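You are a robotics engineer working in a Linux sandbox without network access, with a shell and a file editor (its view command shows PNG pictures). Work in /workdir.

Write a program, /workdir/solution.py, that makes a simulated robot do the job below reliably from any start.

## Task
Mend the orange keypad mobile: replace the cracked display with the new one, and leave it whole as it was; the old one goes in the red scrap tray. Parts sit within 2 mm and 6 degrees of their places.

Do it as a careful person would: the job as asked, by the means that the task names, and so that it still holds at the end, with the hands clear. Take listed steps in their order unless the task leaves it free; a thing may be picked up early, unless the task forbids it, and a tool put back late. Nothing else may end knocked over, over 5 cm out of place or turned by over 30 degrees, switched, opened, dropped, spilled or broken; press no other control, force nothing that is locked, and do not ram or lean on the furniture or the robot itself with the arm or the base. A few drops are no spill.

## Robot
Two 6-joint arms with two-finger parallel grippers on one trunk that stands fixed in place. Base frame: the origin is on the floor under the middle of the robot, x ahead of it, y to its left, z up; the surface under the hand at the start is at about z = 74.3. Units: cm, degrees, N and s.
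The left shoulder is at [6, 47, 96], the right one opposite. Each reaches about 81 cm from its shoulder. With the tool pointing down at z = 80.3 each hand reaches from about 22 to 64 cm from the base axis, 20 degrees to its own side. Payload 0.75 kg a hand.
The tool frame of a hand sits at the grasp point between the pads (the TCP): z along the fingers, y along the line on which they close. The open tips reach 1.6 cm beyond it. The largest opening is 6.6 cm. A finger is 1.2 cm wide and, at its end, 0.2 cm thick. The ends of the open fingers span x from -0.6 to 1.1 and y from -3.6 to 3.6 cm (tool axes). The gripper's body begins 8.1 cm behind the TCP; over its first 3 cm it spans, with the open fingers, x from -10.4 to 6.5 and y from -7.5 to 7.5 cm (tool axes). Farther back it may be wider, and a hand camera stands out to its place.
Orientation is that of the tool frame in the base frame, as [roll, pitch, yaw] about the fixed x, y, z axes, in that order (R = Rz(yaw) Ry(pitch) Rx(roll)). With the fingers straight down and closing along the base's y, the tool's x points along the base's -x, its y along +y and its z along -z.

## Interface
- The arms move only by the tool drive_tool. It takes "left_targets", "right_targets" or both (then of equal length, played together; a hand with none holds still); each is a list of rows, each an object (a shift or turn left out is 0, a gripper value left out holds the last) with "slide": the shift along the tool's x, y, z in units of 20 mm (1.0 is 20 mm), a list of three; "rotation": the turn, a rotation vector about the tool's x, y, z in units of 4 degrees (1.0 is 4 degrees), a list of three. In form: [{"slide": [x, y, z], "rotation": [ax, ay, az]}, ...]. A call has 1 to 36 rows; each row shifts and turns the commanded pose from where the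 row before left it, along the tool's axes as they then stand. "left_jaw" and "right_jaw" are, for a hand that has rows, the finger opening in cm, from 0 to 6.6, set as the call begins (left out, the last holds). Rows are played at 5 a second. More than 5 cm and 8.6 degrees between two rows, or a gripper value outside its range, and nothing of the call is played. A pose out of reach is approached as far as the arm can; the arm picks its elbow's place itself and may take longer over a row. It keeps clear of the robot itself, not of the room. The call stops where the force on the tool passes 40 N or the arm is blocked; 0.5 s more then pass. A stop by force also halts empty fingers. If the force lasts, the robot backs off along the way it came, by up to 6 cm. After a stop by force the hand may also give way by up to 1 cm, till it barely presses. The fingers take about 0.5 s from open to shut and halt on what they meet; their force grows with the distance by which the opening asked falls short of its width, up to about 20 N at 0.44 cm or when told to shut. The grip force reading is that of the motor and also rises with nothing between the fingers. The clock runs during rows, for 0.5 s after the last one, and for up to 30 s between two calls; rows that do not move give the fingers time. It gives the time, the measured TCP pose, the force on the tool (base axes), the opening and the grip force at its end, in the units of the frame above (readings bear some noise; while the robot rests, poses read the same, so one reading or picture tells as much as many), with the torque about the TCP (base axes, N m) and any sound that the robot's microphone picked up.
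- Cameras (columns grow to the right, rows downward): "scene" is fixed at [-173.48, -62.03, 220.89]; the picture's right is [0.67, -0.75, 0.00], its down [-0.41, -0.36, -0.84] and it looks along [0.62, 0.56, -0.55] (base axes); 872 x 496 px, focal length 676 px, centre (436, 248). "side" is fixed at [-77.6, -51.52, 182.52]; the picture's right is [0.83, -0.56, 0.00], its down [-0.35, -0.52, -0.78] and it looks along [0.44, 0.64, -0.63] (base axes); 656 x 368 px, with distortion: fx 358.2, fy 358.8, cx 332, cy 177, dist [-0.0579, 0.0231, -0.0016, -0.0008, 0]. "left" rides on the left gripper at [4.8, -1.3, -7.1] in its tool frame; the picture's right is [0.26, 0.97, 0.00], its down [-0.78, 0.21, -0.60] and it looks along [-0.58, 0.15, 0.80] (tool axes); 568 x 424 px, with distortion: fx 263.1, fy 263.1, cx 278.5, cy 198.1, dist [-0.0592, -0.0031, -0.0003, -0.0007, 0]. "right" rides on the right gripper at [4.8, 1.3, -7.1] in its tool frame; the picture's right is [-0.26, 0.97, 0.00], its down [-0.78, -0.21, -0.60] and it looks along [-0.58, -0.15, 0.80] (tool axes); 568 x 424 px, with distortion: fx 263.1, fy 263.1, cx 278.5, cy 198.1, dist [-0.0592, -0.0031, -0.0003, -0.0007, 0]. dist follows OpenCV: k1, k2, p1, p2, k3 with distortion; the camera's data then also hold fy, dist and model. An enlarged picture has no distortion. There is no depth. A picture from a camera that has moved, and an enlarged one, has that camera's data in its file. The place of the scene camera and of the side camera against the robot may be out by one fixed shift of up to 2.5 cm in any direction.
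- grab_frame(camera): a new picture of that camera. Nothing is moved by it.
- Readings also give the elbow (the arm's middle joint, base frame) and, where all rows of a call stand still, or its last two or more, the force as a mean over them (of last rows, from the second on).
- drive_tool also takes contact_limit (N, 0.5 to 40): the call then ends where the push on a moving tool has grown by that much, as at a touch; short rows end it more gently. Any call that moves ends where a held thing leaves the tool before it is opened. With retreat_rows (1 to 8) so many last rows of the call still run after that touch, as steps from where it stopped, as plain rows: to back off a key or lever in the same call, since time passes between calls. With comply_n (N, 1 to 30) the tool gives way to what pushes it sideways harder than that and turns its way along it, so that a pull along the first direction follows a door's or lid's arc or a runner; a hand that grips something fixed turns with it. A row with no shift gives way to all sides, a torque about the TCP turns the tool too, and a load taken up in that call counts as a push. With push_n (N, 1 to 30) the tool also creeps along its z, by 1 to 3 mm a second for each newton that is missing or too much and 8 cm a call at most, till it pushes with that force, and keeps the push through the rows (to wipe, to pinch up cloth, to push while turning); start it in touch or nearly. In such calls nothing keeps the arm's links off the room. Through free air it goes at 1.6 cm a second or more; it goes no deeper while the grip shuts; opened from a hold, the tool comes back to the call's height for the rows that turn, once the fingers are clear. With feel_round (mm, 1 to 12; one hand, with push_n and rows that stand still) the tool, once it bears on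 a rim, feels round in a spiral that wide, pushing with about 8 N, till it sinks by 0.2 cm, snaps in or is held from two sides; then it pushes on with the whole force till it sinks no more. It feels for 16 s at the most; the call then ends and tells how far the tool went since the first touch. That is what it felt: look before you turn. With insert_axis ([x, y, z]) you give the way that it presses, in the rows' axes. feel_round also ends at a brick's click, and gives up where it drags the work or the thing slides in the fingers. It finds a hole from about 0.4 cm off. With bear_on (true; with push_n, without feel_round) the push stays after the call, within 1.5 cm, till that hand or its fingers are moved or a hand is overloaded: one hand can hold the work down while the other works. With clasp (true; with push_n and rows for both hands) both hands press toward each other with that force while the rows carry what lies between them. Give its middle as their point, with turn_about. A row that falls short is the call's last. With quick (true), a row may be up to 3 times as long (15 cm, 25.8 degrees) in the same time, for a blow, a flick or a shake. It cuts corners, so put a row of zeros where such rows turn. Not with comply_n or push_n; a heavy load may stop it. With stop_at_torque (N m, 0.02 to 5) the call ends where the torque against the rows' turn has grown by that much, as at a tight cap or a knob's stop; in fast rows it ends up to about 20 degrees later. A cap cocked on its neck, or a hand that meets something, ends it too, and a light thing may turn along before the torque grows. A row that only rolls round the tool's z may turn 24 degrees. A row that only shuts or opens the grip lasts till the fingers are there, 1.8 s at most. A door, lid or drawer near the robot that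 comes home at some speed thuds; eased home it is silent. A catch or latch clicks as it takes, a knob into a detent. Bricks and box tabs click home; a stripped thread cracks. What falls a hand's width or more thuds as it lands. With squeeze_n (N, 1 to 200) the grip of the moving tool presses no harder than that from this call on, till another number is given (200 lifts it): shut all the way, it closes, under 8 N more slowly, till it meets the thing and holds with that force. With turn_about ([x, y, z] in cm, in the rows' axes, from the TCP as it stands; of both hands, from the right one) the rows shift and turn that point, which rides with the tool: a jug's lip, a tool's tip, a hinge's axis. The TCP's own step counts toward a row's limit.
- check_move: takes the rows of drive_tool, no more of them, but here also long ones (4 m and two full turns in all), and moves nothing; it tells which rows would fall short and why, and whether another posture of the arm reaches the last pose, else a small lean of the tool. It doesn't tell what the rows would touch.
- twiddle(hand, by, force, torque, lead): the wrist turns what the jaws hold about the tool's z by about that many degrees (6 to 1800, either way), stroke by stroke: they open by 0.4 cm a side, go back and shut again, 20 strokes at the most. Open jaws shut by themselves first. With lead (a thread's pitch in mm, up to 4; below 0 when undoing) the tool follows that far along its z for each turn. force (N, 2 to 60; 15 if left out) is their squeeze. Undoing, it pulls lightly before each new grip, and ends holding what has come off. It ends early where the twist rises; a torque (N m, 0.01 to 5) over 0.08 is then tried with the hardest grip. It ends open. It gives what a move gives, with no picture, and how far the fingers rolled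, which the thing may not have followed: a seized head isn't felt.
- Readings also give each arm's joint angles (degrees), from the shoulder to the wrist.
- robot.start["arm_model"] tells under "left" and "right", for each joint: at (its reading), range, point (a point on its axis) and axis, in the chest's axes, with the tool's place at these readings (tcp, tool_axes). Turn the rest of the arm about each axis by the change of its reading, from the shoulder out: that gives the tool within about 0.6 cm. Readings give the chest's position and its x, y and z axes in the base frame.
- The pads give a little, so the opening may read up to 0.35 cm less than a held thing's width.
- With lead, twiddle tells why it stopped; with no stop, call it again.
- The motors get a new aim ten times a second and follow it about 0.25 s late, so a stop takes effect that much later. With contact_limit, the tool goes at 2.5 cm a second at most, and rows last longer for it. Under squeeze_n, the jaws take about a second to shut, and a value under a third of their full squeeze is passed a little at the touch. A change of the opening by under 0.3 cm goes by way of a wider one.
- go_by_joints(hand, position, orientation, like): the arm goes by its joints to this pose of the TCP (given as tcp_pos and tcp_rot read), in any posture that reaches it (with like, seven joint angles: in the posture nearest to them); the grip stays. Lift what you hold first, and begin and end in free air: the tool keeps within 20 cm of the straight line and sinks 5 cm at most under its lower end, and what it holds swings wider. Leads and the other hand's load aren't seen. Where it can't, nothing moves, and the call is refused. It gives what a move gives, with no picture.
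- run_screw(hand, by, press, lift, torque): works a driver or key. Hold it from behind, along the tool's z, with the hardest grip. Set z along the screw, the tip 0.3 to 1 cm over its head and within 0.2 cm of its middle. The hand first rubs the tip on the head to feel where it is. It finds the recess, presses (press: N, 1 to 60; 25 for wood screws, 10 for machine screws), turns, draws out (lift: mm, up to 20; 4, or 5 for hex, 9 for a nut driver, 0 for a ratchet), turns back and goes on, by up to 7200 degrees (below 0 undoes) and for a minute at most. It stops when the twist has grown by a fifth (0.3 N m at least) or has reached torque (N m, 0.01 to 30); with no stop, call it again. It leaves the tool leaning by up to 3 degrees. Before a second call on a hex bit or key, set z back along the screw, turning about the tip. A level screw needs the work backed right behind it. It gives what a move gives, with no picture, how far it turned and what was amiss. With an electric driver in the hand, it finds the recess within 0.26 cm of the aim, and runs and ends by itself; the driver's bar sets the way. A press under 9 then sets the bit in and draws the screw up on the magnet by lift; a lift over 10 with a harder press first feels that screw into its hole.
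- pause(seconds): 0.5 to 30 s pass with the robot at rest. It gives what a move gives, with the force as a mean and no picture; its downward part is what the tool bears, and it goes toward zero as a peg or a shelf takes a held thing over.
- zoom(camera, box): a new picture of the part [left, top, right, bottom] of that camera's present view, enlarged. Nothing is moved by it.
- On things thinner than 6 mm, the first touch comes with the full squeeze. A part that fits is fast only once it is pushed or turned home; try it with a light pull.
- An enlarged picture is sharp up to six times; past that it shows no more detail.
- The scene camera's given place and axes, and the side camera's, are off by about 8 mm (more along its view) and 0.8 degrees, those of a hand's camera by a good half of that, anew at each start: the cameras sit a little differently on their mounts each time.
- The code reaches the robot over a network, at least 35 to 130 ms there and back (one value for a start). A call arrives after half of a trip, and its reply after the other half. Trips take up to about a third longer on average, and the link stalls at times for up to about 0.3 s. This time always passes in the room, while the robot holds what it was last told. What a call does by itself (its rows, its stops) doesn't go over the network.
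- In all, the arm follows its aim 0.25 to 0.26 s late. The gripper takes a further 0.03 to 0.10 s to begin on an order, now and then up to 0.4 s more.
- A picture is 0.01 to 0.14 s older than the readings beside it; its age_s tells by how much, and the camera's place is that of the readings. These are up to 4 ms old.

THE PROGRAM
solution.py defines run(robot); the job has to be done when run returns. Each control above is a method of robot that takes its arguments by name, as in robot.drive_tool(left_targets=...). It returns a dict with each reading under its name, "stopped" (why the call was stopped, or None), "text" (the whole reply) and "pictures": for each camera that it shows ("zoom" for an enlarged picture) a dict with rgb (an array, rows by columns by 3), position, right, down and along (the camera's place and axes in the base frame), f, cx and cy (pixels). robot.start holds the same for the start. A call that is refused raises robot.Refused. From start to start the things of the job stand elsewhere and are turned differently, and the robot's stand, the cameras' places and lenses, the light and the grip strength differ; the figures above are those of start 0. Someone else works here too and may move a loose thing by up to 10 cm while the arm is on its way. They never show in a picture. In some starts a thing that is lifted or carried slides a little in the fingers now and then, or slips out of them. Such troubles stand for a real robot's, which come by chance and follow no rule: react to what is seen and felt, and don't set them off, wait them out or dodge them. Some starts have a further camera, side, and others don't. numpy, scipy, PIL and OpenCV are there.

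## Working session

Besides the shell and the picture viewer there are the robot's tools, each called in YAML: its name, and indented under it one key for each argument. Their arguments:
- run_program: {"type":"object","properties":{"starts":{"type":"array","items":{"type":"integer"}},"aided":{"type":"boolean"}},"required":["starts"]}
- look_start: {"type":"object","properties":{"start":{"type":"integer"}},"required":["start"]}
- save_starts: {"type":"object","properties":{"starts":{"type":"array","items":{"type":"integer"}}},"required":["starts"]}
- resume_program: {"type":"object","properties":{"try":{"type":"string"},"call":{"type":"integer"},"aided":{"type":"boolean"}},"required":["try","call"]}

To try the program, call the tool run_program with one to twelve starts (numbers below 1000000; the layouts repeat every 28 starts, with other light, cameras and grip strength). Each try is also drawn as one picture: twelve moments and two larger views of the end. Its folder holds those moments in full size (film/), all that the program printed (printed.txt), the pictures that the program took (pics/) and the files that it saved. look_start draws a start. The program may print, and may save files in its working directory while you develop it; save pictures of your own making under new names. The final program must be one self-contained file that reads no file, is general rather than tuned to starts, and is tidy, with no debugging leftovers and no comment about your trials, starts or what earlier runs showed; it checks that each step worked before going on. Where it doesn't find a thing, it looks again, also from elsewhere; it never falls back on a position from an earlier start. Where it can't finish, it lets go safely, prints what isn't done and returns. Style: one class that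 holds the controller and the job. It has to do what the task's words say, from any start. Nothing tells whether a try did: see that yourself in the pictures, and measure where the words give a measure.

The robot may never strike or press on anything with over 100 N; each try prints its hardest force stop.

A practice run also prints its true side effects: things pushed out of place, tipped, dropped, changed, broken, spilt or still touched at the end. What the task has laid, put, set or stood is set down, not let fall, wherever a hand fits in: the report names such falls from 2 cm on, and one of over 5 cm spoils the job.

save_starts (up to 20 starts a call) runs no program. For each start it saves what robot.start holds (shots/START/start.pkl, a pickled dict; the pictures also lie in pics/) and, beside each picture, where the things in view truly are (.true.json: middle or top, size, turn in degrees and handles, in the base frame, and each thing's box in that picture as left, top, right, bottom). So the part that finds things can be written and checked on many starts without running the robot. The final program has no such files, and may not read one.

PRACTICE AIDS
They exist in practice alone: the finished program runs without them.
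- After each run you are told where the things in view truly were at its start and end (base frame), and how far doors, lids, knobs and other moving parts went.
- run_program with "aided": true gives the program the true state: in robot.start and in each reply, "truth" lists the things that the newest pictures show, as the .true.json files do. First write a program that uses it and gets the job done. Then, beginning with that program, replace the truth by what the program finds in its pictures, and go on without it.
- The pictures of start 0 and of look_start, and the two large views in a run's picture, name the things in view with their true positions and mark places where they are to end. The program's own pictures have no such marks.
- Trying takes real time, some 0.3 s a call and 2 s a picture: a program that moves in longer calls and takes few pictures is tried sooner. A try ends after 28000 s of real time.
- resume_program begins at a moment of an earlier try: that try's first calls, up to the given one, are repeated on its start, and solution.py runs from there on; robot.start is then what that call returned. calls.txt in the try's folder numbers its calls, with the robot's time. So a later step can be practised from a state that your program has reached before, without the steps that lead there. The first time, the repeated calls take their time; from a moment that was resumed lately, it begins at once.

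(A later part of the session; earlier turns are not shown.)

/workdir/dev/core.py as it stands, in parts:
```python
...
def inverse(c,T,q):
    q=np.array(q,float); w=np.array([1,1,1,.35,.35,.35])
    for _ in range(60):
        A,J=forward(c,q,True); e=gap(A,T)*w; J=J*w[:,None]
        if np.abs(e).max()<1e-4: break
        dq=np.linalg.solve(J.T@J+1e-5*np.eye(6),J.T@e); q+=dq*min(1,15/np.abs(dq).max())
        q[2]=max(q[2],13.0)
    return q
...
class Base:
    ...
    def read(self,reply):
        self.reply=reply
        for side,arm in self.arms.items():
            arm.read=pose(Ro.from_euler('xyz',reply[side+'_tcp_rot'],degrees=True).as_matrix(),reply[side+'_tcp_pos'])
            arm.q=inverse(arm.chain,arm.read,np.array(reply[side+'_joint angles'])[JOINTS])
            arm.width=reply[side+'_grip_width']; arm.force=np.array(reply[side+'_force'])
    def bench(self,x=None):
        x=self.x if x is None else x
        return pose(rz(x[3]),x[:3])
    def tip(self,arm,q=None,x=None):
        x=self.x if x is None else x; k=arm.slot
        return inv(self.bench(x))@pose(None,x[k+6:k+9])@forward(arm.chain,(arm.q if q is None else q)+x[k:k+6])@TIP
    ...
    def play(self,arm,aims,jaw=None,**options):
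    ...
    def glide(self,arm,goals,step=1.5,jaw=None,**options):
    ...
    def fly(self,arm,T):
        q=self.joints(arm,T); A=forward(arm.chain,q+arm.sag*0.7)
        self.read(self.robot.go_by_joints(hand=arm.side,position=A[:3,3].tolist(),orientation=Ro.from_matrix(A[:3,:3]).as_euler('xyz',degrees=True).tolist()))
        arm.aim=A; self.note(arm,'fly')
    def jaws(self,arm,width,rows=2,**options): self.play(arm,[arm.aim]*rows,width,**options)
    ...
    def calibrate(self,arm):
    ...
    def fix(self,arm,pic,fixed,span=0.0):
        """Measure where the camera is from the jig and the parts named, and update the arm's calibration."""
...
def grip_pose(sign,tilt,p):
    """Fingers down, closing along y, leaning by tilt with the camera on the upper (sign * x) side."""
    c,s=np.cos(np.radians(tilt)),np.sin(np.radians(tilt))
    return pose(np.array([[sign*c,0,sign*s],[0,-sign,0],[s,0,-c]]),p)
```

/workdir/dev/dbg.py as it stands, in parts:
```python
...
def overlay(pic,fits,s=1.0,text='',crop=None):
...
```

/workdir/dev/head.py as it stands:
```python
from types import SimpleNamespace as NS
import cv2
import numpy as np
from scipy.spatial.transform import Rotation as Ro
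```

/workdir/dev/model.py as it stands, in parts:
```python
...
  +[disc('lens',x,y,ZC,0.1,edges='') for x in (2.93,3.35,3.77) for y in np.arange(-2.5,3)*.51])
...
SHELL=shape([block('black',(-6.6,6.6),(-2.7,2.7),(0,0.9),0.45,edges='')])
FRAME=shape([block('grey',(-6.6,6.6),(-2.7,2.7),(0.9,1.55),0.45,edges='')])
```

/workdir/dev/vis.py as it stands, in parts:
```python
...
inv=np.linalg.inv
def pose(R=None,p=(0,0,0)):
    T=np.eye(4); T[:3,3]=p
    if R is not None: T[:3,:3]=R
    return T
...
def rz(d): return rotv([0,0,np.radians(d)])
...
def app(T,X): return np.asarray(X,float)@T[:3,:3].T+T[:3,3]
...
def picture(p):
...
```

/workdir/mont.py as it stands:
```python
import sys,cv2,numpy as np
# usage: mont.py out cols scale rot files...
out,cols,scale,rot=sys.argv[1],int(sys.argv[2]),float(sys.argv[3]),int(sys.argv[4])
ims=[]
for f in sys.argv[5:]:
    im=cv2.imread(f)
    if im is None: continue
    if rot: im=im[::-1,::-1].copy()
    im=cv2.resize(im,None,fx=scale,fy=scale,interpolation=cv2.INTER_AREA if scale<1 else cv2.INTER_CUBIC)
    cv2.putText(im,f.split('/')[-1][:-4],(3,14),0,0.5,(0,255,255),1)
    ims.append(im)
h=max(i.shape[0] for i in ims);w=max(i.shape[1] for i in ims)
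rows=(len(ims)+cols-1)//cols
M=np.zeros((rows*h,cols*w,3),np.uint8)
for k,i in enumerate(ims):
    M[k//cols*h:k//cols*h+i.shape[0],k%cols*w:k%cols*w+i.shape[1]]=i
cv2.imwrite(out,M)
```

```bash
cd /workdir; cat dev/model.py dev/core.py dev/devbase.py dev/e6.py; cat b.sh mk.sh
```

```text
COLOURS={'mat':((80,130,168),.25),'metal':((170,160,160),.35),'red':((170,38,38),.3),'orange':((250,125,52),.15),'stripe':((205,90,38),.03),
 'black':((42,40,42),.3),'grey':((95,95,102),.25),'yellow':((250,195,50),.2),'lens':((70,62,58),.3),'white':((215,212,210),.15),
 'green':((50,150,75),.2),'navy':((30,48,90),.25),'flex':((225,135,50),.2),'gold':((190,150,60),.3),'cell':((35,105,65),.25),'wall':((80,115,145),.4)}
CONTRAST=contrast_table()
ZC=2.4
COVER=shape([block('orange',(-6.6,6.6),(-2.7,2.7),(1.55,ZC),0.45,0.08),disc('lens',5.2,0,ZC+.02,0.55)]
  +[patch('stripe',(-5.29+.54*k,-5.07+.54*k),(-1.66,1.66),ZC+.01) for k in range(10)]
  +[disc('lens',x,y,ZC,0.1,edges='') for x in (2.93,3.35,3.77) for y in np.arange(-2.5,3)*.51])
JIG=shape([block('mat',(-40,40),(-30,30),(-3,-2),edges=''),block('wall',(-8.79,8.79),(-3.79,3.79),(-2,-0.06),edges=''),
  block('metal',(-8.8,8.8),(-3.8,3.8),(-0.06,0),0.5,edges='t'),disc('yellow',-4,-3.3,0.04,0.39)]
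  +[block('red',sorted((sx*6.65,sx*7.45)),(-2.2,2.2),(0,0.7),0.1,0.08) for sx in (1,-1)]
  +[block('red',sorted((sx*5.2,sx*6.2)),sorted((sy*2.7,sy*3.2)),(0,0.45),0.1,0.08) for sx in (1,-1) for sy in (1,-1)])
SHELL=shape([block('black',(-6.6,6.6),(-2.7,2.7),(0,0.9),0.45,edges='')])
FRAME=shape([block('grey',(-6.6,6.6),(-2.7,2.7),(0.9,1.55),0.45,edges='')])
JOINTS=[0,1,3,4,5,6]
TIP=pose(None,(0,0,1.6))
def chain(model,chest):
    return NS(q0=np.array(model['at'])[JOINTS],point=np.array(model['point'])[JOINTS]+chest,axis=unit(np.array(model['axis'])[JOINTS]),
              tool=pose(Ro.from_matrix(np.array(model['tool_axes']).T).as_matrix(),np.array(model['tcp'])+chest),range=np.array(model['range'])[JOINTS])
def forward(c,q,jacobian=False):
    T=np.eye(4); axes,points=[],[]
    for a,p,d in zip(c.axis,c.point,np.radians(q-c.q0)):
        axes.append(T[:3,:3]@a); points.append(app(T,p)); R=rotv(a*d); T=T@pose(R,p-R@p)
    T=T@c.tool
    if not jacobian: return T
    return T,np.vstack([np.cross(axes,T[:3,3]-points).T*np.pi/180,np.array(axes).T])
def gap(A,B):
    """Shift (cm) and turn (degrees) from pose A to pose B, in their common frame."""
    return np.r_[B[:3,3]-A[:3,3],np.degrees(cv2.Rodrigues(B[:3,:3]@A[:3,:3].T)[0].ravel())]
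def inverse(c,T,q):
    q=np.array(q,float); w=np.array([1,1,1,.35,.35,.35])
    for _ in range(60):
        A,J=forward(c,q,True); e=gap(A,T)*w; J=J*w[:,None]
        if np.abs(e).max()<1e-4: break
        dq=np.linalg.solve(J.T@J+1e-5*np.eye(6),J.T@e); q+=dq*min(1,15/np.abs(dq).max())
        q[2]=max(q[2],13.0)
    return q
def between(A,B,u):
    g=gap(A,B); return pose(rotv(np.radians(g[3:])*u)@A[:3,:3],A[:3,3]+g[:3]*u)
def finger_edges(width):
    X,T=[],[]
    for s in (1,-1):
        y=width/2
        for a,b,n in (((.49,y,0),(-.49,y,0),14),((1.12,y+1.47,-3),(.49,y+.21,0),12),((-.49,y,0),(-1.55,y+.3,-3),12)):
            a,b=np.array(a)*[1,s,1],np.array(b)*[1,s,1]
            X+=[a+(b-a)*u for u in np.linspace(.1,.9,n)]; T+=[unit(b-a)*s]*n
    return np.array(X),np.array(T)
def finger_mask(pic,camera_from_tip,width):
    mask=np.zeros(pic.size[::-1],np.uint8)
    near=np.array([(.49,0,0),(-.49,0,0),(.49,.21,0),(-.49,.21,0),(1.4,1.9,-4.2),(1.4,.3,-4.2),(-1.95,.4,-4.2),(-1.95,1.9,-4.2)])
    far=np.array([(1.4,1.9,-4.2),(1.4,.3,-4.2),(-1.95,.4,-4.2),(-1.95,1.9,-4.2),(2.6,.2,-5.3),(2.6,3.2,-5.3),(2.6,.2,-8),(2.6,3.2,-8),(-3.3,.4,-8),(-3.3,3.2,-8)])
    for s in (1,-1):
        for body in (near,far):
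            X=app(camera_from_tip,(body+[0,width/2,0])*[1,s,1]); X[:,2]=np.maximum(X[:,2],0.8)
            cv2.fillConvexPoly(mask,cv2.convexHull(np.clip(project(pic,X),-4000,4000).round().astype(np.int32)),1)
    return cv2.dilate(mask,np.ones((9,9),np.uint8))

SAG=np.array([0,-1.3,-0.45,0,-0.1,0]); PLAY=np.array([.2,.95,.5,.35,.35,.25])
class Base:
    def __init__(self,robot):
        self.robot=robot; start=robot.start; self.arms={}
        for i,side in enumerate(('left','right')):
            arm=NS(side=side,chain=chain(start['arm_model'][side],np.array([0,0,96.0])),slot=4+9*i,held=None,last_fix=None,sag=SAG.copy())
            self.arms[side]=arm
        self.read(start)
        for arm in self.arms.values():
            arm.aim=arm.read.copy(); arm.mount=inv(arm.read@TIP)@picture(start['pictures'][arm.side]).given
        self.x=np.zeros(22); self.P=np.diag(np.r_[2,2,.5,6,np.tile([.3,.5,.7,1.5,1.5,3,.2,.2,.2],2)]**2)
        self.parts={}
    def read(self,reply):
        self.reply=reply
        for side,arm in self.arms.items():
            arm.read=pose(Ro.from_euler('xyz',reply[side+'_tcp_rot'],degrees=True).as_matrix(),reply[side+'_tcp_pos'])
            arm.q=inverse(arm.chain,arm.read,np.array(reply[side+'_joint angles'])[JOINTS])
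            arm.width=reply[side+'_grip_width']; arm.force=np.array(reply[side+'_force'])
    def bench(self,x=None):
        x=self.x if x is None else x
        return pose(rz(x[3]),x[:3])
    def tip(self,arm,q=None,x=None):
        x=self.x if x is None else x; k=arm.slot
        return inv(self.bench(x))@pose(None,x[k+6:k+9])@forward(arm.chain,(arm.q if q is None else q)+x[k:k+6])@TIP
    def joints(self,arm,T,q=None):
        k=arm.slot; dq=self.x[k:k+6]
        return inverse(arm.chain,pose(None,-self.x[k+6:k+9])@self.bench()@T@inv(TIP),(arm.q if q is None else q)+dq)-dq
    def play(self,arm,aims,jaw=None,**options):
        rows=[]
        for T in aims:
            d=untwist(inv(arm.aim)@T); n=int(max(np.linalg.norm(d[:3])/4.5,np.linalg.norm(d[3:])/8))+1; A=arm.aim
            for i in range(n):
                B=between(A,T,(i+1)/n); d=untwist(inv(arm.aim)@B); arm.aim=B
                rows.append({'slide':(d[:3]/2).tolist(),'rotation':(d[3:]/4).tolist()})
        if jaw is not None: options[arm.side+'_jaw']=float(jaw)
        for i in range(0,len(rows),36):
            self.read(self.robot.drive_tool(**{arm.side+'_targets':rows[i:i+36]},**options)); self.note(arm,'play')
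    def note(self,arm,tag): pass
    def glide(self,arm,goals,step=1.5,jaw=None,**options):
        q,A,aims=arm.q,self.tip(arm),[]; path=[]
        for T in goals:
            g=gap(A,T); n=int(max(np.linalg.norm(g[:3])/step,np.linalg.norm(g[3:])/7))+1
            for i in range(n):
                q=self.joints(arm,between(A,T,(i+1)/n),q); path.append(q)
            A=T
        q=arm.q
        for i,nxt in enumerate(path):
            lead=arm.sag+PLAY*np.clip((nxt-q)/0.08,-1,1)
            if i==0 and len(path)>1: aims.append(forward(arm.chain,q+lead))
            aims.append(forward(arm.chain,nxt+lead)); q=nxt
        self.play(arm,aims,jaw,**options)
    def fly(self,arm,T):
        q=self.joints(arm,T); A=forward(arm.chain,q+arm.sag*0.7)
        self.read(self.robot.go_by_joints(hand=arm.side,position=A[:3,3].tolist(),orientation=Ro.from_matrix(A[:3,:3]).as_euler('xyz',degrees=True).tolist()))
        arm.aim=A; self.note(arm,'fly')
    def jaws(self,arm,width,rows=2,**options): self.play(arm,[arm.aim]*rows,width,**options)
    def snap(self,arm,box=None):
        if box is None: pic=picture(self.robot.grab_frame(camera=arm.side)['pictures'][arm.side])
        else: pic=picture(self.robot.zoom(camera=arm.side,box=[int(v) for v in box])['pictures']['zoom'])
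        pic.hidden=finger_mask(pic,inv(arm.mount),arm.width)
        return pic
    def calibrate(self,arm):
        shots=[]
        for width in (2.5,6.6):
            self.jaws(arm,width,3); shots.append((self.snap(arm,(130,50,440,280)),arm.width))
        names=list(COLOURS); w=CONTRAST[0][names.index('mat'),names.index('black')].astype(np.float32)
        M=arm.mount.copy()
        for reach in (45,25,12,6,3,3):
            rows,offs=[],[]
            for pic,width in shots:
                X,T=finger_edges(width); C=inv(M); X=app(C,X); uv=project(pic,X); t=unit(project(pic,X+.01*T@C[:3,:3].T)-uv)
                e=NS(X=X,uv=uv,t=t,n=np.c_[-t[:,1],t[:,0]],w=np.tile(w,(len(X),1)))
                r,found,_=edge_offsets(pic,e,reach); found&=((uv>3)&(uv<pic.size-4)).all(1)
                rows.append(edge_jacobian(pic,e,C)[found,:3]); offs.append(r[found])
            J,r=np.vstack(rows),np.concatenate(offs); x=np.zeros(3)
            for scale in (reach,reach/2,reach/4,reach/4):
                wt=1/(1+((r-J@x)/scale)**2)**2; x=np.linalg.solve(J.T@(J*wt[:,None])+np.eye(3),J.T@(wt*r))
            M[:3,3]-=x
        share=np.sum(np.abs(r-J@x)<1.2)/(2*len(X))
        self.say('mount',arm.side,M[:3,3],M[:3,3]-arm.mount[:3,3],share)
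        arm.mount=M
        return share>0.5
    def say(self,*a): print(*a)
    def scene(self,C): return [(JIG,C)]+[(p.shape,C@p.T) for p in self.parts.values()]
    def fix(self,arm,pic,fixed,span=0.0):
        """Measure where the camera is from the jig and the parts named, and update the arm's calibration."""
        k=arm.slot; now=self.tip(arm)
        if arm.last_fix is not None:
            g=gap(arm.last_fix,now); way=np.linalg.norm(g[:3])+np.linalg.norm(g[3:])/3
            i=np.arange(k+3,k+9); self.P[i,i]+=np.r_[[.03]*3,[.012]*3]**2*(way+.3)*(1+way/15)
        C0=inv(now@arm.mount); moving=[0]+[i+1 for i,n in enumerate(self.parts) if n in fixed]
        view=lambda x:inv(self.tip(arm,x=x)@arm.mount)
        C=C0
        if span:
            fits=[]
            for dz in ((0,) if span<1 else (-1,-.5,0,.5,1)):
                C=C0@pose(None,(0,0,dz)); C=search(pic,self.scene(C),moving,C,span,(0,) if span<1 else (-6,-3,0,3,6))[0]
                fits.append(refine(pic,self.scene(C),moving,C,[.5,.5,.5,2,2,2],(6,4,3,2)))
            fit=max(fits,key=lambda f:f.n)
        else: fit=refine(pic,self.scene(C),moving,C,[.3,.3,.3,1,1,1],(6,3,2))
        self.shown(pic,[fit],'fix')
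        if fit.n<40 or fit.share<0.5: return None
        x=self.x.copy()
        for _ in range(2):
            h=lambda x:untwist(inv(fit.T)@view(x)); r=h(x)
            H=np.stack([(h(x+1e-3*d)-r)*1e3 for d in np.eye(len(x))],1)
            K=self.P@H.T@inv(H@self.P@H.T+fit.cov+np.diag([.008]*3+[.04]*3)**2); x=self.x+K@(-r-H@(self.x-x))
        self.x=x; self.P=self.P-K@H@self.P; arm.last_fix=self.tip(arm)
        self.say('fix',arm.side,'share %.2f n %d'%(fit.share,fit.n),'jump',gap(now,arm.last_fix).round(2),'tip',arm.last_fix[:3,3].round(2))
        return fit
    def shown(self,pic,fits,tag): pass
def grip_pose(sign,tilt,p):
    """Fingers down, closing along y, leaning by tilt with the camera on the upper (sign * x) side."""
    c,s=np.cos(np.radians(tilt)),np.sin(np.radians(tilt))
    return pose(np.array([[sign*c,0,sign*s],[0,-sign,0],[s,0,-c]]),p)
import pickle,time
np.set_printoptions(precision=3,suppress=True,linewidth=200)
class Dev(Base):
    def __init__(self,robot):
        self.log=[]; self.nshown=0
        super().__init__(robot)
    def note(self,arm,tag):
        r=self.reply
        self.log.append(dict(tag=tag,side=arm.side,q=arm.q.copy(),qc=inverse(arm.chain,arm.aim,arm.q),tip=self.tip(arm),r={k:v for k,v in r.items() if k!='pictures'}))
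        extra=[l for l in r['text'].split('\n') if not l.startswith(('left','right','time','chest'))]
        if r.get('stopped') or extra: print('  !',r['time'],r.get('stopped'),extra)
    def snap(self,arm,box=None):
        pic=super().snap(arm,box)
        self.log.append(dict(tag='pic',side=arm.side,pic=dict(rgb=pic.raw,f=pic.f[0],fy=pic.f[1],cx=pic.c[0]+.5,cy=pic.c[1]+.5,dist=pic.k,position=pic.given[:3,3],right=pic.given[:3,0],down=pic.given[:3,1],along=pic.given[:3,2]),q=arm.q.copy(),w=arm.width,mount=arm.mount.copy(),tip=self.tip(arm),time=self.reply['time']))
        return pic
    def shown(self,pic,fits,tag):
        self.nshown+=1
        cv2.imwrite(f'v{self.nshown:03d}.jpg',overlay(pic,fits,1,f'{self.nshown} {tag} t={self.reply["time"]}')[:,:,::-1])
    def st(self,arm,tag=''):
        T=self.tip(arm); print(f'{tag} t={self.reply["time"]} tip',T[:3,3].round(2),'w',arm.width,self.reply[arm.side+'_grip_force'],'F',arm.force,'e',(inverse(arm.chain,arm.aim,arm.q)-arm.q).round(1))
    def truth(self):
        for t in self.reply.get('truth',{}).get('things',[]) if isinstance(self.reply.get('truth'),dict) else self.reply.get('truth',[]):
            if 'centre' in t and not any(s in t['name'] for s in ('cloth','leaflet','pump','tray')): print('   truth',t['name'],t['centre'],t.get('size'),t.get('yaw'),t.get('tilt'),t.get('foot_top_z'))
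    def dump(self): pickle.dump(self.log,open('log.pkl','wb'))
def run(robot):
    S=Dev(robot); L=S.arms['left']; R=S.arms['right']
    try:
        S.x[:4]=[45,4,76.3,-90]
        S.parts=dict(shell=NS(shape=SHELL,T=np.eye(4)),frame=NS(shape=FRAME,T=np.eye(4)),cover=NS(shape=COVER,T=np.eye(4)))
        S.fly(R,grip_pose(-1,0,(34,-10,20))@pose(rz(90)))
        S.fly(L,grip_pose(1,15,(0,-13,9)))
        S.calibrate(L)
        S.fix(L,S.snap(L),['cover'],2.5)
        S.glide(L,[grip_pose(1,15,(0,0,8))]); S.fix(L,S.snap(L),['cover'],.8)
        S.glide(L,[grip_pose(1,15,(0,0,3.3))]); S.fix(L,S.snap(L),['cover'])
        G=grip_pose(1,15,(0,0,1.85))
        for k in range(3):
            S.glide(L,[G],0.6); S.st(L)
            if np.abs(S.tip(L)[:3,3]-G[:3,3]).max()<.1: break
        S.fix(L,S.snap(L),['cover'])
        S.jaws(L,0,5); S.st(L,'shut'); S.fix(L,S.snap(L),[])
        for k in range(12):
            S.play(L,[pose(None,(0,0,.8))@L.aim]); S.st(L,'pull')
            if S.tip(L)[2,3]>3.5: break
        S.snap(L); S.truth()
        S.glide(L,[grip_pose(1,15,(0,0,5)),grip_pose(1,15,(0,-16,4))]); S.snap(L); S.truth()
    finally: S.dump()
cat dev/head.py dev/vis.py dev/model.py dev/core.py dev/dbg.py dev/devbase.py "$@" > solution.py
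cat dev/head.py dev/vis.py dev/model.py dev/core.py dev/dbg.py dev/devbase.py > t.py; cat >> t.py; python3 t.py
```

```bash
cd /workdir; cat dev/dbg.py; ls runs/011_start0 runs/011_start0/pics; cat runs/011_start0/printed.txt; cat runs/011_start0/calls.txt
```

```text
def rect_view(pic,Tco,z,xr,yr,s):
    xs=np.arange(xr[0],xr[1],1/s); ys=np.arange(yr[1],yr[0],-1/s)
    X=np.stack([*np.meshgrid(xs,ys),np.full((len(ys),len(xs)),z)],-1)
    uv=project(pic,app(Tco,X)).astype('f4')
    return cv2.remap(pic.raw,uv[...,0],uv[...,1],cv2.INTER_CUBIC)
def grid(im,xr,yr,s,step=1):
    im=im.copy()
    for x in np.arange(np.ceil(xr[0]),xr[1],step):
        u=int(round((x-xr[0])*s)); im[::6,min(u,im.shape[1]-1)]=(0,255,0); cv2.putText(im,f'{x:g}',(u+2,11),0,.4,(255,255,0))
    for y in np.arange(np.ceil(yr[0]+1e-6),yr[1],step):
        v=int(round((yr[1]-y)*s)); im[min(v,len(im)-1),::6]=(0,255,0); cv2.putText(im,f'{y:g}',(2,v-2),0,.4,(255,255,0))
    return im
def overlay(pic,fits,s=1.0,text='',crop=None):
    im=cv2.resize(pic.raw,None,fx=s,fy=s,interpolation=cv2.INTER_CUBIC)
    if pic.hidden is not None:
        for c in cv2.findContours(pic.hidden,cv2.RETR_LIST,cv2.CHAIN_APPROX_SIMPLE)[0]: cv2.polylines(im,[((c+.5)*s).astype(np.int32)],True,(120,120,0))
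    for k,f in enumerate(fits):
        if not hasattr(f,'e'): continue
        for uv,n,r,res,g in zip(f.e.uv,f.e.n,f.r,f.res,f.good):
            p=((uv+n*(r-res)+.5)*s-.5).round().astype(int)
            cv2.circle(im,tuple(map(int,p)),1 if s>1.4 else 0,((0,255,0),(0,255,255))[k%2] if g else (255,0,255),-1)
    if crop: im=im[int(crop[1]*s):int(crop[3]*s),int(crop[0]*s):int(crop[2]*s)].copy()
    cv2.putText(im,text,(3,14),0,.45,(255,255,0))
    return im
def tile(ims,cols,out='m.png'):
    h=max(i.shape[0] for i in ims);w=max(i.shape[1] for i in ims); rows=(len(ims)+cols-1)//cols
    M=np.zeros((rows*h,cols*w,3),np.uint8)
    for k,i in enumerate(ims): M[k//cols*h:k//cols*h+i.shape[0],k%cols*w:k%cols*w+i.shape[1]]=i
    cv2.imwrite(out,M[:,:,::-1])
from scipy.optimize import least_squares
def pnp(pic,T0,X,uv):
    r=least_squares(lambda x:(project(pic,app(T0@twist(x),X))-uv).ravel(),np.zeros(6))
    return T0@twist(r.x)
def tune(views,fixed=(),sig=0.15,thr=0.012,prior_pose=None):
    """views: (pic,scene,moving,fit). Joint linear fit of poses and of the solids' bounds; prints corrections."""
    cols={}; rows=[]; n=6*len(views)
    for v,(pic,scene,moving,f) in enumerate(views):
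        e=f.e; Jp=edge_jacobian(pic,e,f.T)
        for k in moving:
            sh,T=scene[k]; m=np.flatnonzero((e.key[:,0]==k)&f.found&(np.abs(f.res)<2.5))
            Jt=edge_jacobian(pic,e,T)[:,:3]
            for i in m:
                s=e.key[i,1]; a=np.clip((sh.P[e.key[i,2]]-sh.lo[s])/(sh.hi[s]-sh.lo[s]),0,1); a[2]=round(a[2])
                if (sh.hi[s]-sh.lo[s])[2]<0.02: a[2]=1
                key=(id(sh),s)
                if key not in cols: cols[key]=(n,sh,s); n+=6
                rows.append((v,Jp[i],cols[key][0],np.r_[Jt[i]*(1-a),Jt[i]*a],f.res[i]))
    A=np.zeros((len(rows),n)); b=np.array([r[4] for r in rows])
    for i,(v,jp,c,js,_) in enumerate(rows): A[i,6*v:6*v+6]=jp; A[i,c:c+6]=js
    pr=np.full(n,1/sig**2); pr[:6*len(views)]=np.tile([1,1,1,.1,.1,.1] if prior_pose is None else 1/np.array(prior_pose)**2,len(views))
    for sh,s,ii in fixed:
        if (id(sh),s) in cols: pr[cols[(id(sh),s)][0]+np.array(ii)]=1e8
    x=np.zeros(n)
    for sc in (1.5,.8,.5,.5):
        w=1/(1+((b-A@x)/sc)**2)**2/0.6**2; H=A.T@(A*w[:,None])+np.diag(pr); x=np.linalg.solve(H,A.T@(w*b))
    sd=np.sqrt(np.diag(inv(H))); print('median |res|',np.median(np.abs(b)).round(3),'->',np.median(np.abs(b-A@x)).round(3))
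    names={id(v):k for k,v in globals().items() if isinstance(v,NS)}
    for (c,sh,s) in sorted(cols.values(),key=lambda t:(id(t[1]),t[2])):
        old=np.r_[sh.lo[s],sh.hi[s]]; o=[0,3,1,4,2,5]
        print(names.get(id(sh)),s,sh.solids[s].colour,int((np.abs(A[:,c:c+6]).sum(1)>0).sum()),' '.join(('xyz'[k//2]+':' if k%2==0 else '')+(f'{old[j]:.2f}'+('?' if sd[c+j]>0.05 else '' if abs(x[c+j])<thr else f'>{old[j]+x[c+j]:.2f}')) for k,j in enumerate(o)))
runs/011_start0:
calls.txt
film
film.png
log.pkl
pics
printed.txt
solution.py
v001.jpg
v002.jpg
v003.jpg
v004.jpg
v005.jpg

runs/011_start0/pics:
000_left.json
000_left.png
000_right.json
000_right.png
000_scene.json
000_scene.png
000_side.json
000_side.png
005_zoom.json
005_zoom.png
007_zoom.json
007_zoom.png
008_left.json
008_left.png
011_left.json
011_left.png
013_left.json
013_left.png
017_left.json
017_left.png
020_left.json
020_left.png
024_left.json
024_left.png
027_left.json
027_left.png
mount left [ 4.36  -1.3   -8.774] [-0.399 -0.092 -0.176] 0.756578947368421
fix left share 0.77 n 130 jump [ 0.34 -0.07  0.24  0.4  -0.81  1.48] tip [  0.44 -12.85   9.72]
fix left share 0.96 n 729 jump [ 0.56  0.01  0.1  -0.29 -1.05 -0.5 ] tip [0.34 0.12 7.96]
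fix left share 0.85 n 574 jump [ 0.04  0.01 -0.01 -0.12 -0.06  0.02] tip [-0.03  0.09  3.3 ]
 t=15.2 tip [-0.16 -0.15  1.52] w 6.56 0.0 F [-3.6  3.7  1.8] e [ 0.1 -0.5 -0.5  0.2 -0.5 -0.2]
 t=15.9 tip [0.19 0.08 1.98] w 6.56 0.1 F [ 0.9 -0.1 -2.5] e [ 0.  -2.4 -0.4 -0.3 -0.4  0.1]
 t=16.7 tip [ 0.2  -0.02  2.01] w 6.56 0.0 F [ 5.3 -6.  -2.7] e [-0.3 -2.2  0.2  0.2 -0.4  0.1]
fix left share 1.00 n 545 jump [-0.02 -0.01  0.02 -0.06 -0.03  0.05] tip [ 0.18 -0.03  2.03]
  ! 18.7 None ['heard: pop']
shut t=18.7 tip [ 0.13 -0.03  2.06] w 5.34 19.5 F [ 2.  -2.2 -0.9] e [-0.2 -2.  -0.   0.1 -0.3 -0.1]
fix left share 1.00 n 45 jump [-0.    0.    0.    0.01 -0.    0.  ] tip [ 0.13 -0.02  2.06]
  ! 19.6 None ['heard: pop']
pull t=19.6 tip [ 0.04 -0.09  2.37] w 5.34 20.8 F [ 2.1 -2.5 -3.1] e [-0.2 -2.4 -0.4 -0.1  0.1  0. ]
pull t=20.4 tip [-0.07 -0.22  3.02] w 5.34 20.1 F [-0.1  0.3 -2.9] e [-0.2 -2.5 -0.4 -0.  -0.3 -0.1]
pull t=21.2 tip [-0.02 -0.18  3.73] w 5.34 20.2 F [ 0.9  1.3 -3.4] e [-0.2 -2.6 -0.3 -0.  -0.2 -0.1]
   truth new display [51.1, -11.9, 75.1] [5.2, 4.2, 0.5] -89.0 13 [74.3, 76.0]
   truth front shell [45.0, 4.0, 76.9] [13.2, 5.4, 1.3] -90.0 0 [76.3, 77.6]
   truth grey middle frame [45.0, 4.0, 77.3] [13.2, 5.4, 1.4] -90.0 0 [76.6, 78.1]
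   truth orange back cover [44.8, 4.2, 79.9] [13.2, 5.4, 0.9] -90.0 1 [79.4, 80.4]
   truth new display [51.1, -11.9, 75.1] [5.2, 4.2, 0.5] -89.0 13 [74.3, 76.0]
   truth front shell [45.0, 4.0, 76.9] [13.2, 5.4, 1.3] -90.0 0 [76.3, 77.6]
   truth grey middle frame [45.0, 4.0, 77.3] [13.2, 5.4, 1.4] -90.0 0 [76.6, 78.1]
   truth orange back cover [29.2, 3.2, 80.4] [13.2, 5.4, 0.9] -90.0 1 [79.9, 80.9]
1 3.4 s go_by_joints
2 5.3 s go_by_joints
3 6.7 s drive_tool
4 6.7 s zoom
5 8.1 s drive_tool
6 8.2 s zoom
7 8.3 s grab_frame
8 11.7 s drive_tool
9 11.8 s grab_frame
10 13.6 s drive_tool
11 13.6 s grab_frame
12 15.2 s drive_tool
13 15.9 s drive_tool
14 16.7 s drive_tool
15 16.8 s grab_frame
16 18.7 s drive_tool
17 18.8 s grab_frame
18 19.6 s drive_tool
19 20.4 s drive_tool
20 21.2 s drive_tool
21 21.3 s grab_frame
22 24.5 s drive_tool
23 24.5 s grab_frame
```

```bash
cd /workdir; python3 mont.py m.png 2 1.5 0 runs/011_start0/pics/011_left.png runs/011_start0/pics/020_left.png runs/011_start0/pics/024_left.png runs/011_start0/pics/027_left.png; cat shots/0/*scene*.true.json | head -c 5000; ls shots/0 shots/0/*
```

```text
shots/0/start.pkl

shots/0:
pics
start.pkl

shots/0/pics:
000_left.json
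000_left.png
000_left.true.json
000_right.json
000_right.png
000_right.true.json
000_scene.json
000_scene.png
000_scene.true.json
000_side.json
000_side.png
000_side.true.jsoncat: 'shots/0/*scene*.true.json': No such file or directory
```

View /workdir/m.png

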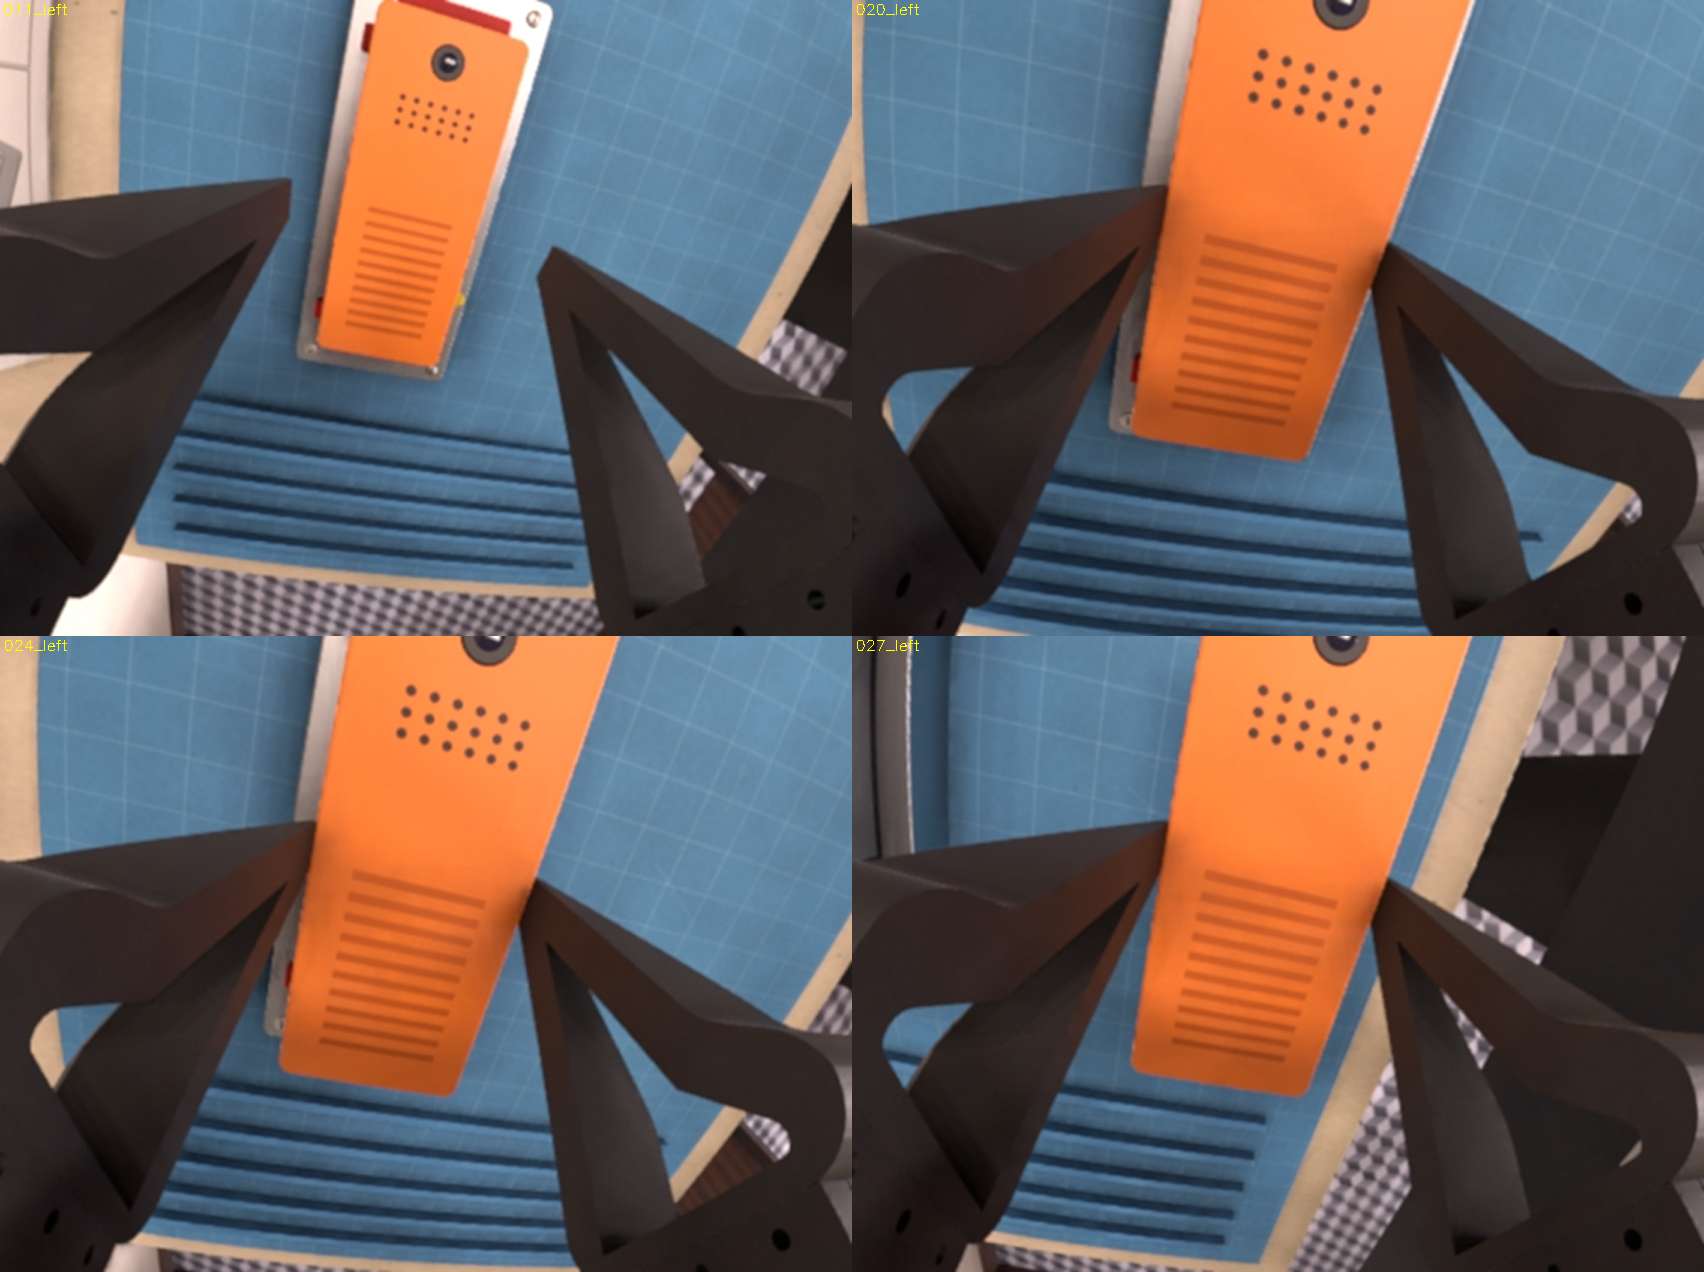

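```bash
cd /workdir; cat > dev/devbase.py <<'E'
import pickle,time,base64,zlib
np.set_printoptions(precision=3,suppress=True,linewidth=200)
class Counted:
    def __init__(self,robot,n=0): self.r=robot; self.n=n; self.start=robot.start; self.Refused=robot.Refused
    def __getattr__(self,name):
        f=getattr(self.r,name)
        def call(**k):
            self.n+=1
            return f(**k)
        return call
class Dev(Base):
    def __init__(self,robot,state=None):
        self.log=[]; self.nshown=0; self.cks={}
        if state is None: super().__init__(Counted(robot))
        else:
            d=pickle.loads(zlib.decompress(base64.b64decode(state)))
            self.robot=Counted(robot,d.pop('ncall')); self.__dict__.update(d)
            for n,p in self.parts.items(): p.shape=SHAPES[n]
    def ck(self,name):
        d={k:v for k,v in self.__dict__.items() if k not in ('robot','log','cks')}
        d['reply']={k:v for k,v in d['reply'].items() if k not in ('pictures','truth')}
        d['parts']={n:NS(**{k:v for k,v in vars(p).items() if k!='shape'}) for n,p in self.parts.items()}
        d['ncall']=self.robot.n
        self.cks[name]=(self.robot.n,base64.b64encode(zlib.compress(pickle.dumps(d))).decode()); print('CK',name,'call',self.robot.n)
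    def note(self,arm,tag):
        r=self.reply
        self.log.append(dict(tag=tag,side=arm.side,q=arm.q.copy(),qc=inverse(arm.chain,arm.aim,arm.q),tip=self.tip(arm),r={k:v for k,v in r.items() if k!='pictures'}))
        extra=[l for l in r['text'].split('\n') if not l.startswith(('left','right','time','chest'))]
        if r.get('stopped') or extra: print('  !',r['time'],r.get('stopped'),extra)
    def snap(self,arm,box=None):
        pic=super().snap(arm,box)
        self.log.append(dict(tag='pic',side=arm.side,pic=dict(rgb=pic.raw,f=pic.f[0],fy=pic.f[1],cx=pic.c[0]+.5,cy=pic.c[1]+.5,dist=pic.k,position=pic.given[:3,3],right=pic.given[:3,0],down=pic.given[:3,1],along=pic.given[:3,2]),q=arm.q.copy(),w=arm.width,mount=arm.mount.copy(),tip=self.tip(arm),time=self.reply['time'],
          parts={n:p.T.copy() for n,p in self.parts.items()},truth=self.lasttruth))
        return pic
    def shown(self,pic,fits,tag):
        self.nshown+=1
        cv2.imwrite(f'v{self.nshown:03d}.jpg',overlay(pic,fits,1,f'{self.nshown} {tag} t={self.reply["time"]}')[:,:,::-1])
    def st(self,arm,tag=''):
        T=self.tip(arm); print(f'{tag} t={self.reply["time"]} tip',T[:3,3].round(2),'w',arm.width,self.reply[arm.side+'_grip_force'],'F',arm.force,'e',(inverse(arm.chain,arm.aim,arm.q)-arm.q).round(1))
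    def truth(self):
        tr=self.lasttruth
        for t in (tr.get('things',[]) if isinstance(tr,dict) else tr or []):
            if 'centre' in t and not any(s in t['name'] for s in ('cloth','leaflet','pump','tray')): print('   truth',t['name'],app(inv(self.bench()),t['centre']).round(2),t.get('size'),t.get('yaw'),t.get('tilt'),np.array(t.get('foot_top_z'))-76.3)
    def dump(self):
        pickle.dump(self.log,open('log.pkl','wb')); pickle.dump(self.cks,open('cks.pkl','wb'))
E
python3 - <<'E'
import re
s=open('/workdir/dev/core.py').read()
s=s.replace("""        if box is None: pic=picture(self.robot.grab_frame(camera=arm.side)['pictures'][arm.side])
        else: pic=picture(self.robot.zoom(camera=arm.side,box=[int(v) for v in box])['pictures']['zoom'])
""","""        r=self.robot.grab_frame(camera=arm.side) if box is None else self.robot.zoom(camera=arm.side,box=[int(v) for v in box])
        pic=picture(r['pictures'][arm.side if box is None else 'zoom']); self.lasttruth=r.get('truth')
""")
open('/workdir/dev/core.py','w').write(s)
E
echo "SHAPES=dict(shell=SHELL,frame=FRAME,cover=COVER)" >> dev/model.py
cat > b.sh <<'E'
# sh b.sh exp.py [rundir ckname]
cat dev/head.py dev/vis.py dev/model.py dev/core.py dev/dbg.py dev/devbase.py > solution.py
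if [ -n "$2" ]; then python3 -c "
import pickle,sys,glob
n,s=pickle.load(open(glob.glob('runs/$2*/cks.pkl')[0],'rb'))['$3']; print('STATE=%r'%s); print('resume at call',n,file=sys.stderr)" >> solution.py; else echo "STATE=None" >> solution.py; fi
cat $1 >> solution.py
E
cat > dev/e7.py <<'E'
def run(robot):
    S=Dev(robot); L=S.arms['left']; R=S.arms['right']
    try:
        S.x[:4]=[45,4,76.3,-90]
        S.parts=dict(shell=NS(shape=SHELL,T=np.eye(4)),frame=NS(shape=FRAME,T=np.eye(4)),cover=NS(shape=COVER,T=np.eye(4)))
        S.fly(R,grip_pose(-1,0,(34,-10,20))@pose(rz(90)))
        S.fly(L,grip_pose(1,15,(0,-13,9)))
        S.calibrate(L)
        S.fix(L,S.snap(L),['cover'],2.5)
        S.glide(L,[grip_pose(1,15,(0,0,8))]); S.fix(L,S.snap(L),['cover'],.8)
        S.glide(L,[grip_pose(1,15,(0,0,3.3))]); S.fix(L,S.snap(L),['cover'])
        G=grip_pose(1,15,(0,0,1.85))
        for k in range(3):
            S.glide(L,[G],0.6); S.st(L)
            if np.abs(S.tip(L)[:3,3]-G[:3,3]).max()<.15: break
        S.jaws(L,0,5); S.st(L,'shut'); z=S.tip(L)[2,3]
        for k in range(12):
            S.play(L,[pose(None,(0,0,.8))@L.aim]); S.st(L,'pull')
            if S.tip(L)[2,3]>3.0: break
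        S.glide(L,[grip_pose(1,15,(0,0,4)),grip_pose(1,15,(0,-18,3)),grip_pose(1,15,(0,-18,z-3.5+.8))]); S.st(L)
        for k in range(5):
            S.glide(L,[grip_pose(1,15,(0,-18,z-3.5+.4-.4*k))],.4); S.st(L,'lower')
        S.glide(L,[grip_pose(1,15,(0,-18,S.tip(L)[2,3]))],.4); S.st(L,'ease')
        S.jaws(L,6.6,3); S.st(L,'open'); S.snap(L); S.truth()
        S.glide(L,[grip_pose(1,15,(0,-18,4)),grip_pose(1,15,(0,-8,7)),grip_pose(1,15,(0,0,8))])
        del S.parts['cover']
        S.fix(L,S.snap(L),[],.8); S.truth(); S.snap(L,(180,0,400,260))
        S.ck('open')
        for p,t in (((3,0,5),15),((-2,0,4),15),((3,-3,5),15),((3,3,5),15),((6,0,5),25),((0,0,4),35)):
            S.glide(L,[grip_pose(1,t,p)]); S.fix(L,S.snap(L),[],.5); S.snap(L,(130,0,450,320))
        S.ck('end')
    finally: S.dump()
E
sh b.sh dev/e7.py
```

```text
(no output)
```

run_program:
  starts: [0]
  aided: true

```text
start 0: the program ran to its end; ended at 50 s after 47 calls; force stops 0; side effects: none; picture: runs/012_start0/film.png
truly, at the start (base frame, cm): new display middle [51.1, -11.9, 75.1], turned -89.0 degrees; front shell middle [45.0, 4.0, 76.9], turned -90.0 degrees; grey middle frame middle [45.0, 4.0, 77.3], turned -90.0 degrees; orange back cover middle [45.0, 4.0, 78.2], turned -90.0 degrees; red scrap tray top [38.8, -16.1, 74.7], turned 89.0 degrees; red scrap tray middle [38.8, -16.1, 75.5], turned 89.0 degrees; white spray pump middle [28.5, -34.3, 78.7], turned -90.0 degrees; yellow cloth middle [46.0, -37.5, 75.5]; phone repair leaflet middle [71.2, -4.8, 87.3], turned -91.0 degrees
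truly, at the end (base frame, cm): new display middle [51.1, -11.9, 75.1], turned -89.0 degrees; blue main board middle [44.9, 4.0, 77.6], turned -91.0 degrees; green phone battery middle [45.0, 6.9, 77.9], turned -90.0 degrees; black speaker box middle [45.0, 0.7, 78.1], turned -90.0 degrees; camera module middle [45.0, -1.2, 78.1], turned -90.0 degrees; front shell middle [45.0, 4.0, 76.9], turned -90.0 degrees; grey middle frame middle [45.0, 4.0, 77.6], turned -90.0 degrees; orange back cover middle [27.0, 4.0, 74.7], turned -91.0 degrees; red scrap tray top [38.8, -16.1, 74.7], turned 89.0 degrees; white spray pump middle [28.5, -34.3, 78.7], turned -90.0 degrees; red scrap tray middle [38.8, -16.1, 75.5], turned 89.0 degrees; yellow cloth middle [46.0, -37.5, 75.5]; phone repair leaflet middle [71.2, -4.8, 87.3], turned -91.0 degrees; white tray middle [67.8, -48.0, 75.5], turned -90.0 degrees
 -0.7 -0.3  0.7 -0.4]
 t=24.4 tip [ -0.03 -18.07  -0.92] w 5.35 20.5 F [-0.3 -0.4  2.1] e [-0.1 -0.2 -0.3  0.4 -0.1 -0.4]
lower t=25.6 tip [  0.1  -17.98  -1.2 ] w 5.35 20.0 F [-1.5  3.2  1.5] e [-0.1 -0.2 -1.1 -0.  -0.   0.2]
lower t=26.8 tip [  0.25 -17.74  -1.43] w 5.35 20.4 F [-0.7  1.4  0.8] e [ 0.  -0.1 -0.9 -0.1  0.1  0.1]
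lower t=27.9 tip [  0.23 -17.91  -1.7 ] w 5.35 20.2 F [-0.3 -1.8  3.3] e [-0.   0.2 -0.4  0.1  0.3 -0. ]
lower t=29.3 tip [  0.26 -17.87  -1.75] w 5.35 19.7 F [-3.6  7.6 13.9] e [-0.1  0.6 -0.9  0.  -0.3 -0.3]
lower t=30.9 tip [  0.39 -17.8   -1.77] w 5.35 20.2 F [-5.3 13.4 20.7] e [ 0.1  1.  -0.7 -0.1 -0.8 -0. ]
ease t=32.1 tip [  0.06 -17.9   -1.35] w 5.35 20.1 F [ 3.1 -4.  -3.2] e [ 0.2 -1.6 -0.4 -0.3  0.4  0.7]
open t=33.9 tip [  0.04 -17.9   -1.35] w 6.59 0.1 F [-0.4  0.5 -0.5] e [ 0.1 -1.6 -0.4 -0.1  0.4  0.7]
   truth new display [15.73  6.09 -1.25] [5.2, 4.2, 0.5] -89.0 13 [-2.  -0.3]
   truth front shell [-0.12 -0.14  0.55] [13.2, 5.4, 1.3] -90.0 0 [0.  1.3]
   truth grey middle frame [-0.12 -0.14  1.25] [13.2, 5.4, 1.4] -90.0 2 [0.4 2.2]
   truth orange back cover [  0.03 -18.14  -1.65] [13.2, 5.4, 0.9] -91.0 0 [-2.  -1.1]
fix left share 0.88 n 228 jump [-0.01  0.   -0.05  0.03  0.13  0.04] tip [-0.2   0.01  7.95]
   truth new display [15.78  6.12 -1.25] [5.2, 4.2, 0.5] -89.0 13 [-2.  -0.3]
   truth blue main board [-0.06 -0.23  1.25] [12.4, 4.7, 0.4] -91.0 2 [0.9 1.7]
   truth green phone battery [-2.97 -0.16  1.55] [5.3, 4.0, 1.0] -90.0 2 [1.  2.2]
   truth black speaker box [ 3.23 -0.1   1.75] [1.5, 3.0, 1.0] -90.0 2 [1.3 2.3]
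   truth camera module [ 5.13 -0.08  1.75] [1.2, 1.2, 0.9] -90.0 2 [1.3 2.3]
   truth front shell [-0.07 -0.13  0.55] [13.2, 5.4, 1.3] -90.0 0 [0.  1.3]
   truth grey middle frame [-0.07 -0.13  1.25] [13.2, 5.4, 1.4] -90.0 2 [0.4 2.2]
   truth orange back cover [  0.1  -18.13  -1.65] [13.2, 5.4, 0.9] -91.0 0 [-2.  -1.1]
CK open call 29
fix left share 0.87 n 245 jump [-0.1   0.02 -0.02 -0.03  0.05  0.03] tip [ 2.84 -0.29  4.82]
fix left share 0.87 n 178 jump [ 0.04 -0.04  0.01 -0.07 -0.02  0.05] tip [-2.07  0.05  4.13]
fix left share 0.89 n 202 jump [-0.06  0.01 -0.01  0.06 -0.03 -0.  ] tip [ 2.96 -3.22  5.31]
fix left share 0.84 n 222 jump [ 0.02 -0.03 -0.03 -0.03 -0.05  0.02] tip [2.92 2.86 4.93]
fix left share 0.85 n 252 jump [-0.04 -0.01  0.04 -0.    0.01 -0.01] tip [ 5.95 -0.23  5.03]
fix left share 0.84 n 246 jump [-0.01 -0.01  0.02 -0.07  0.07  0.03] tip [-0.11  0.29  4.04]
CK end call 47
```

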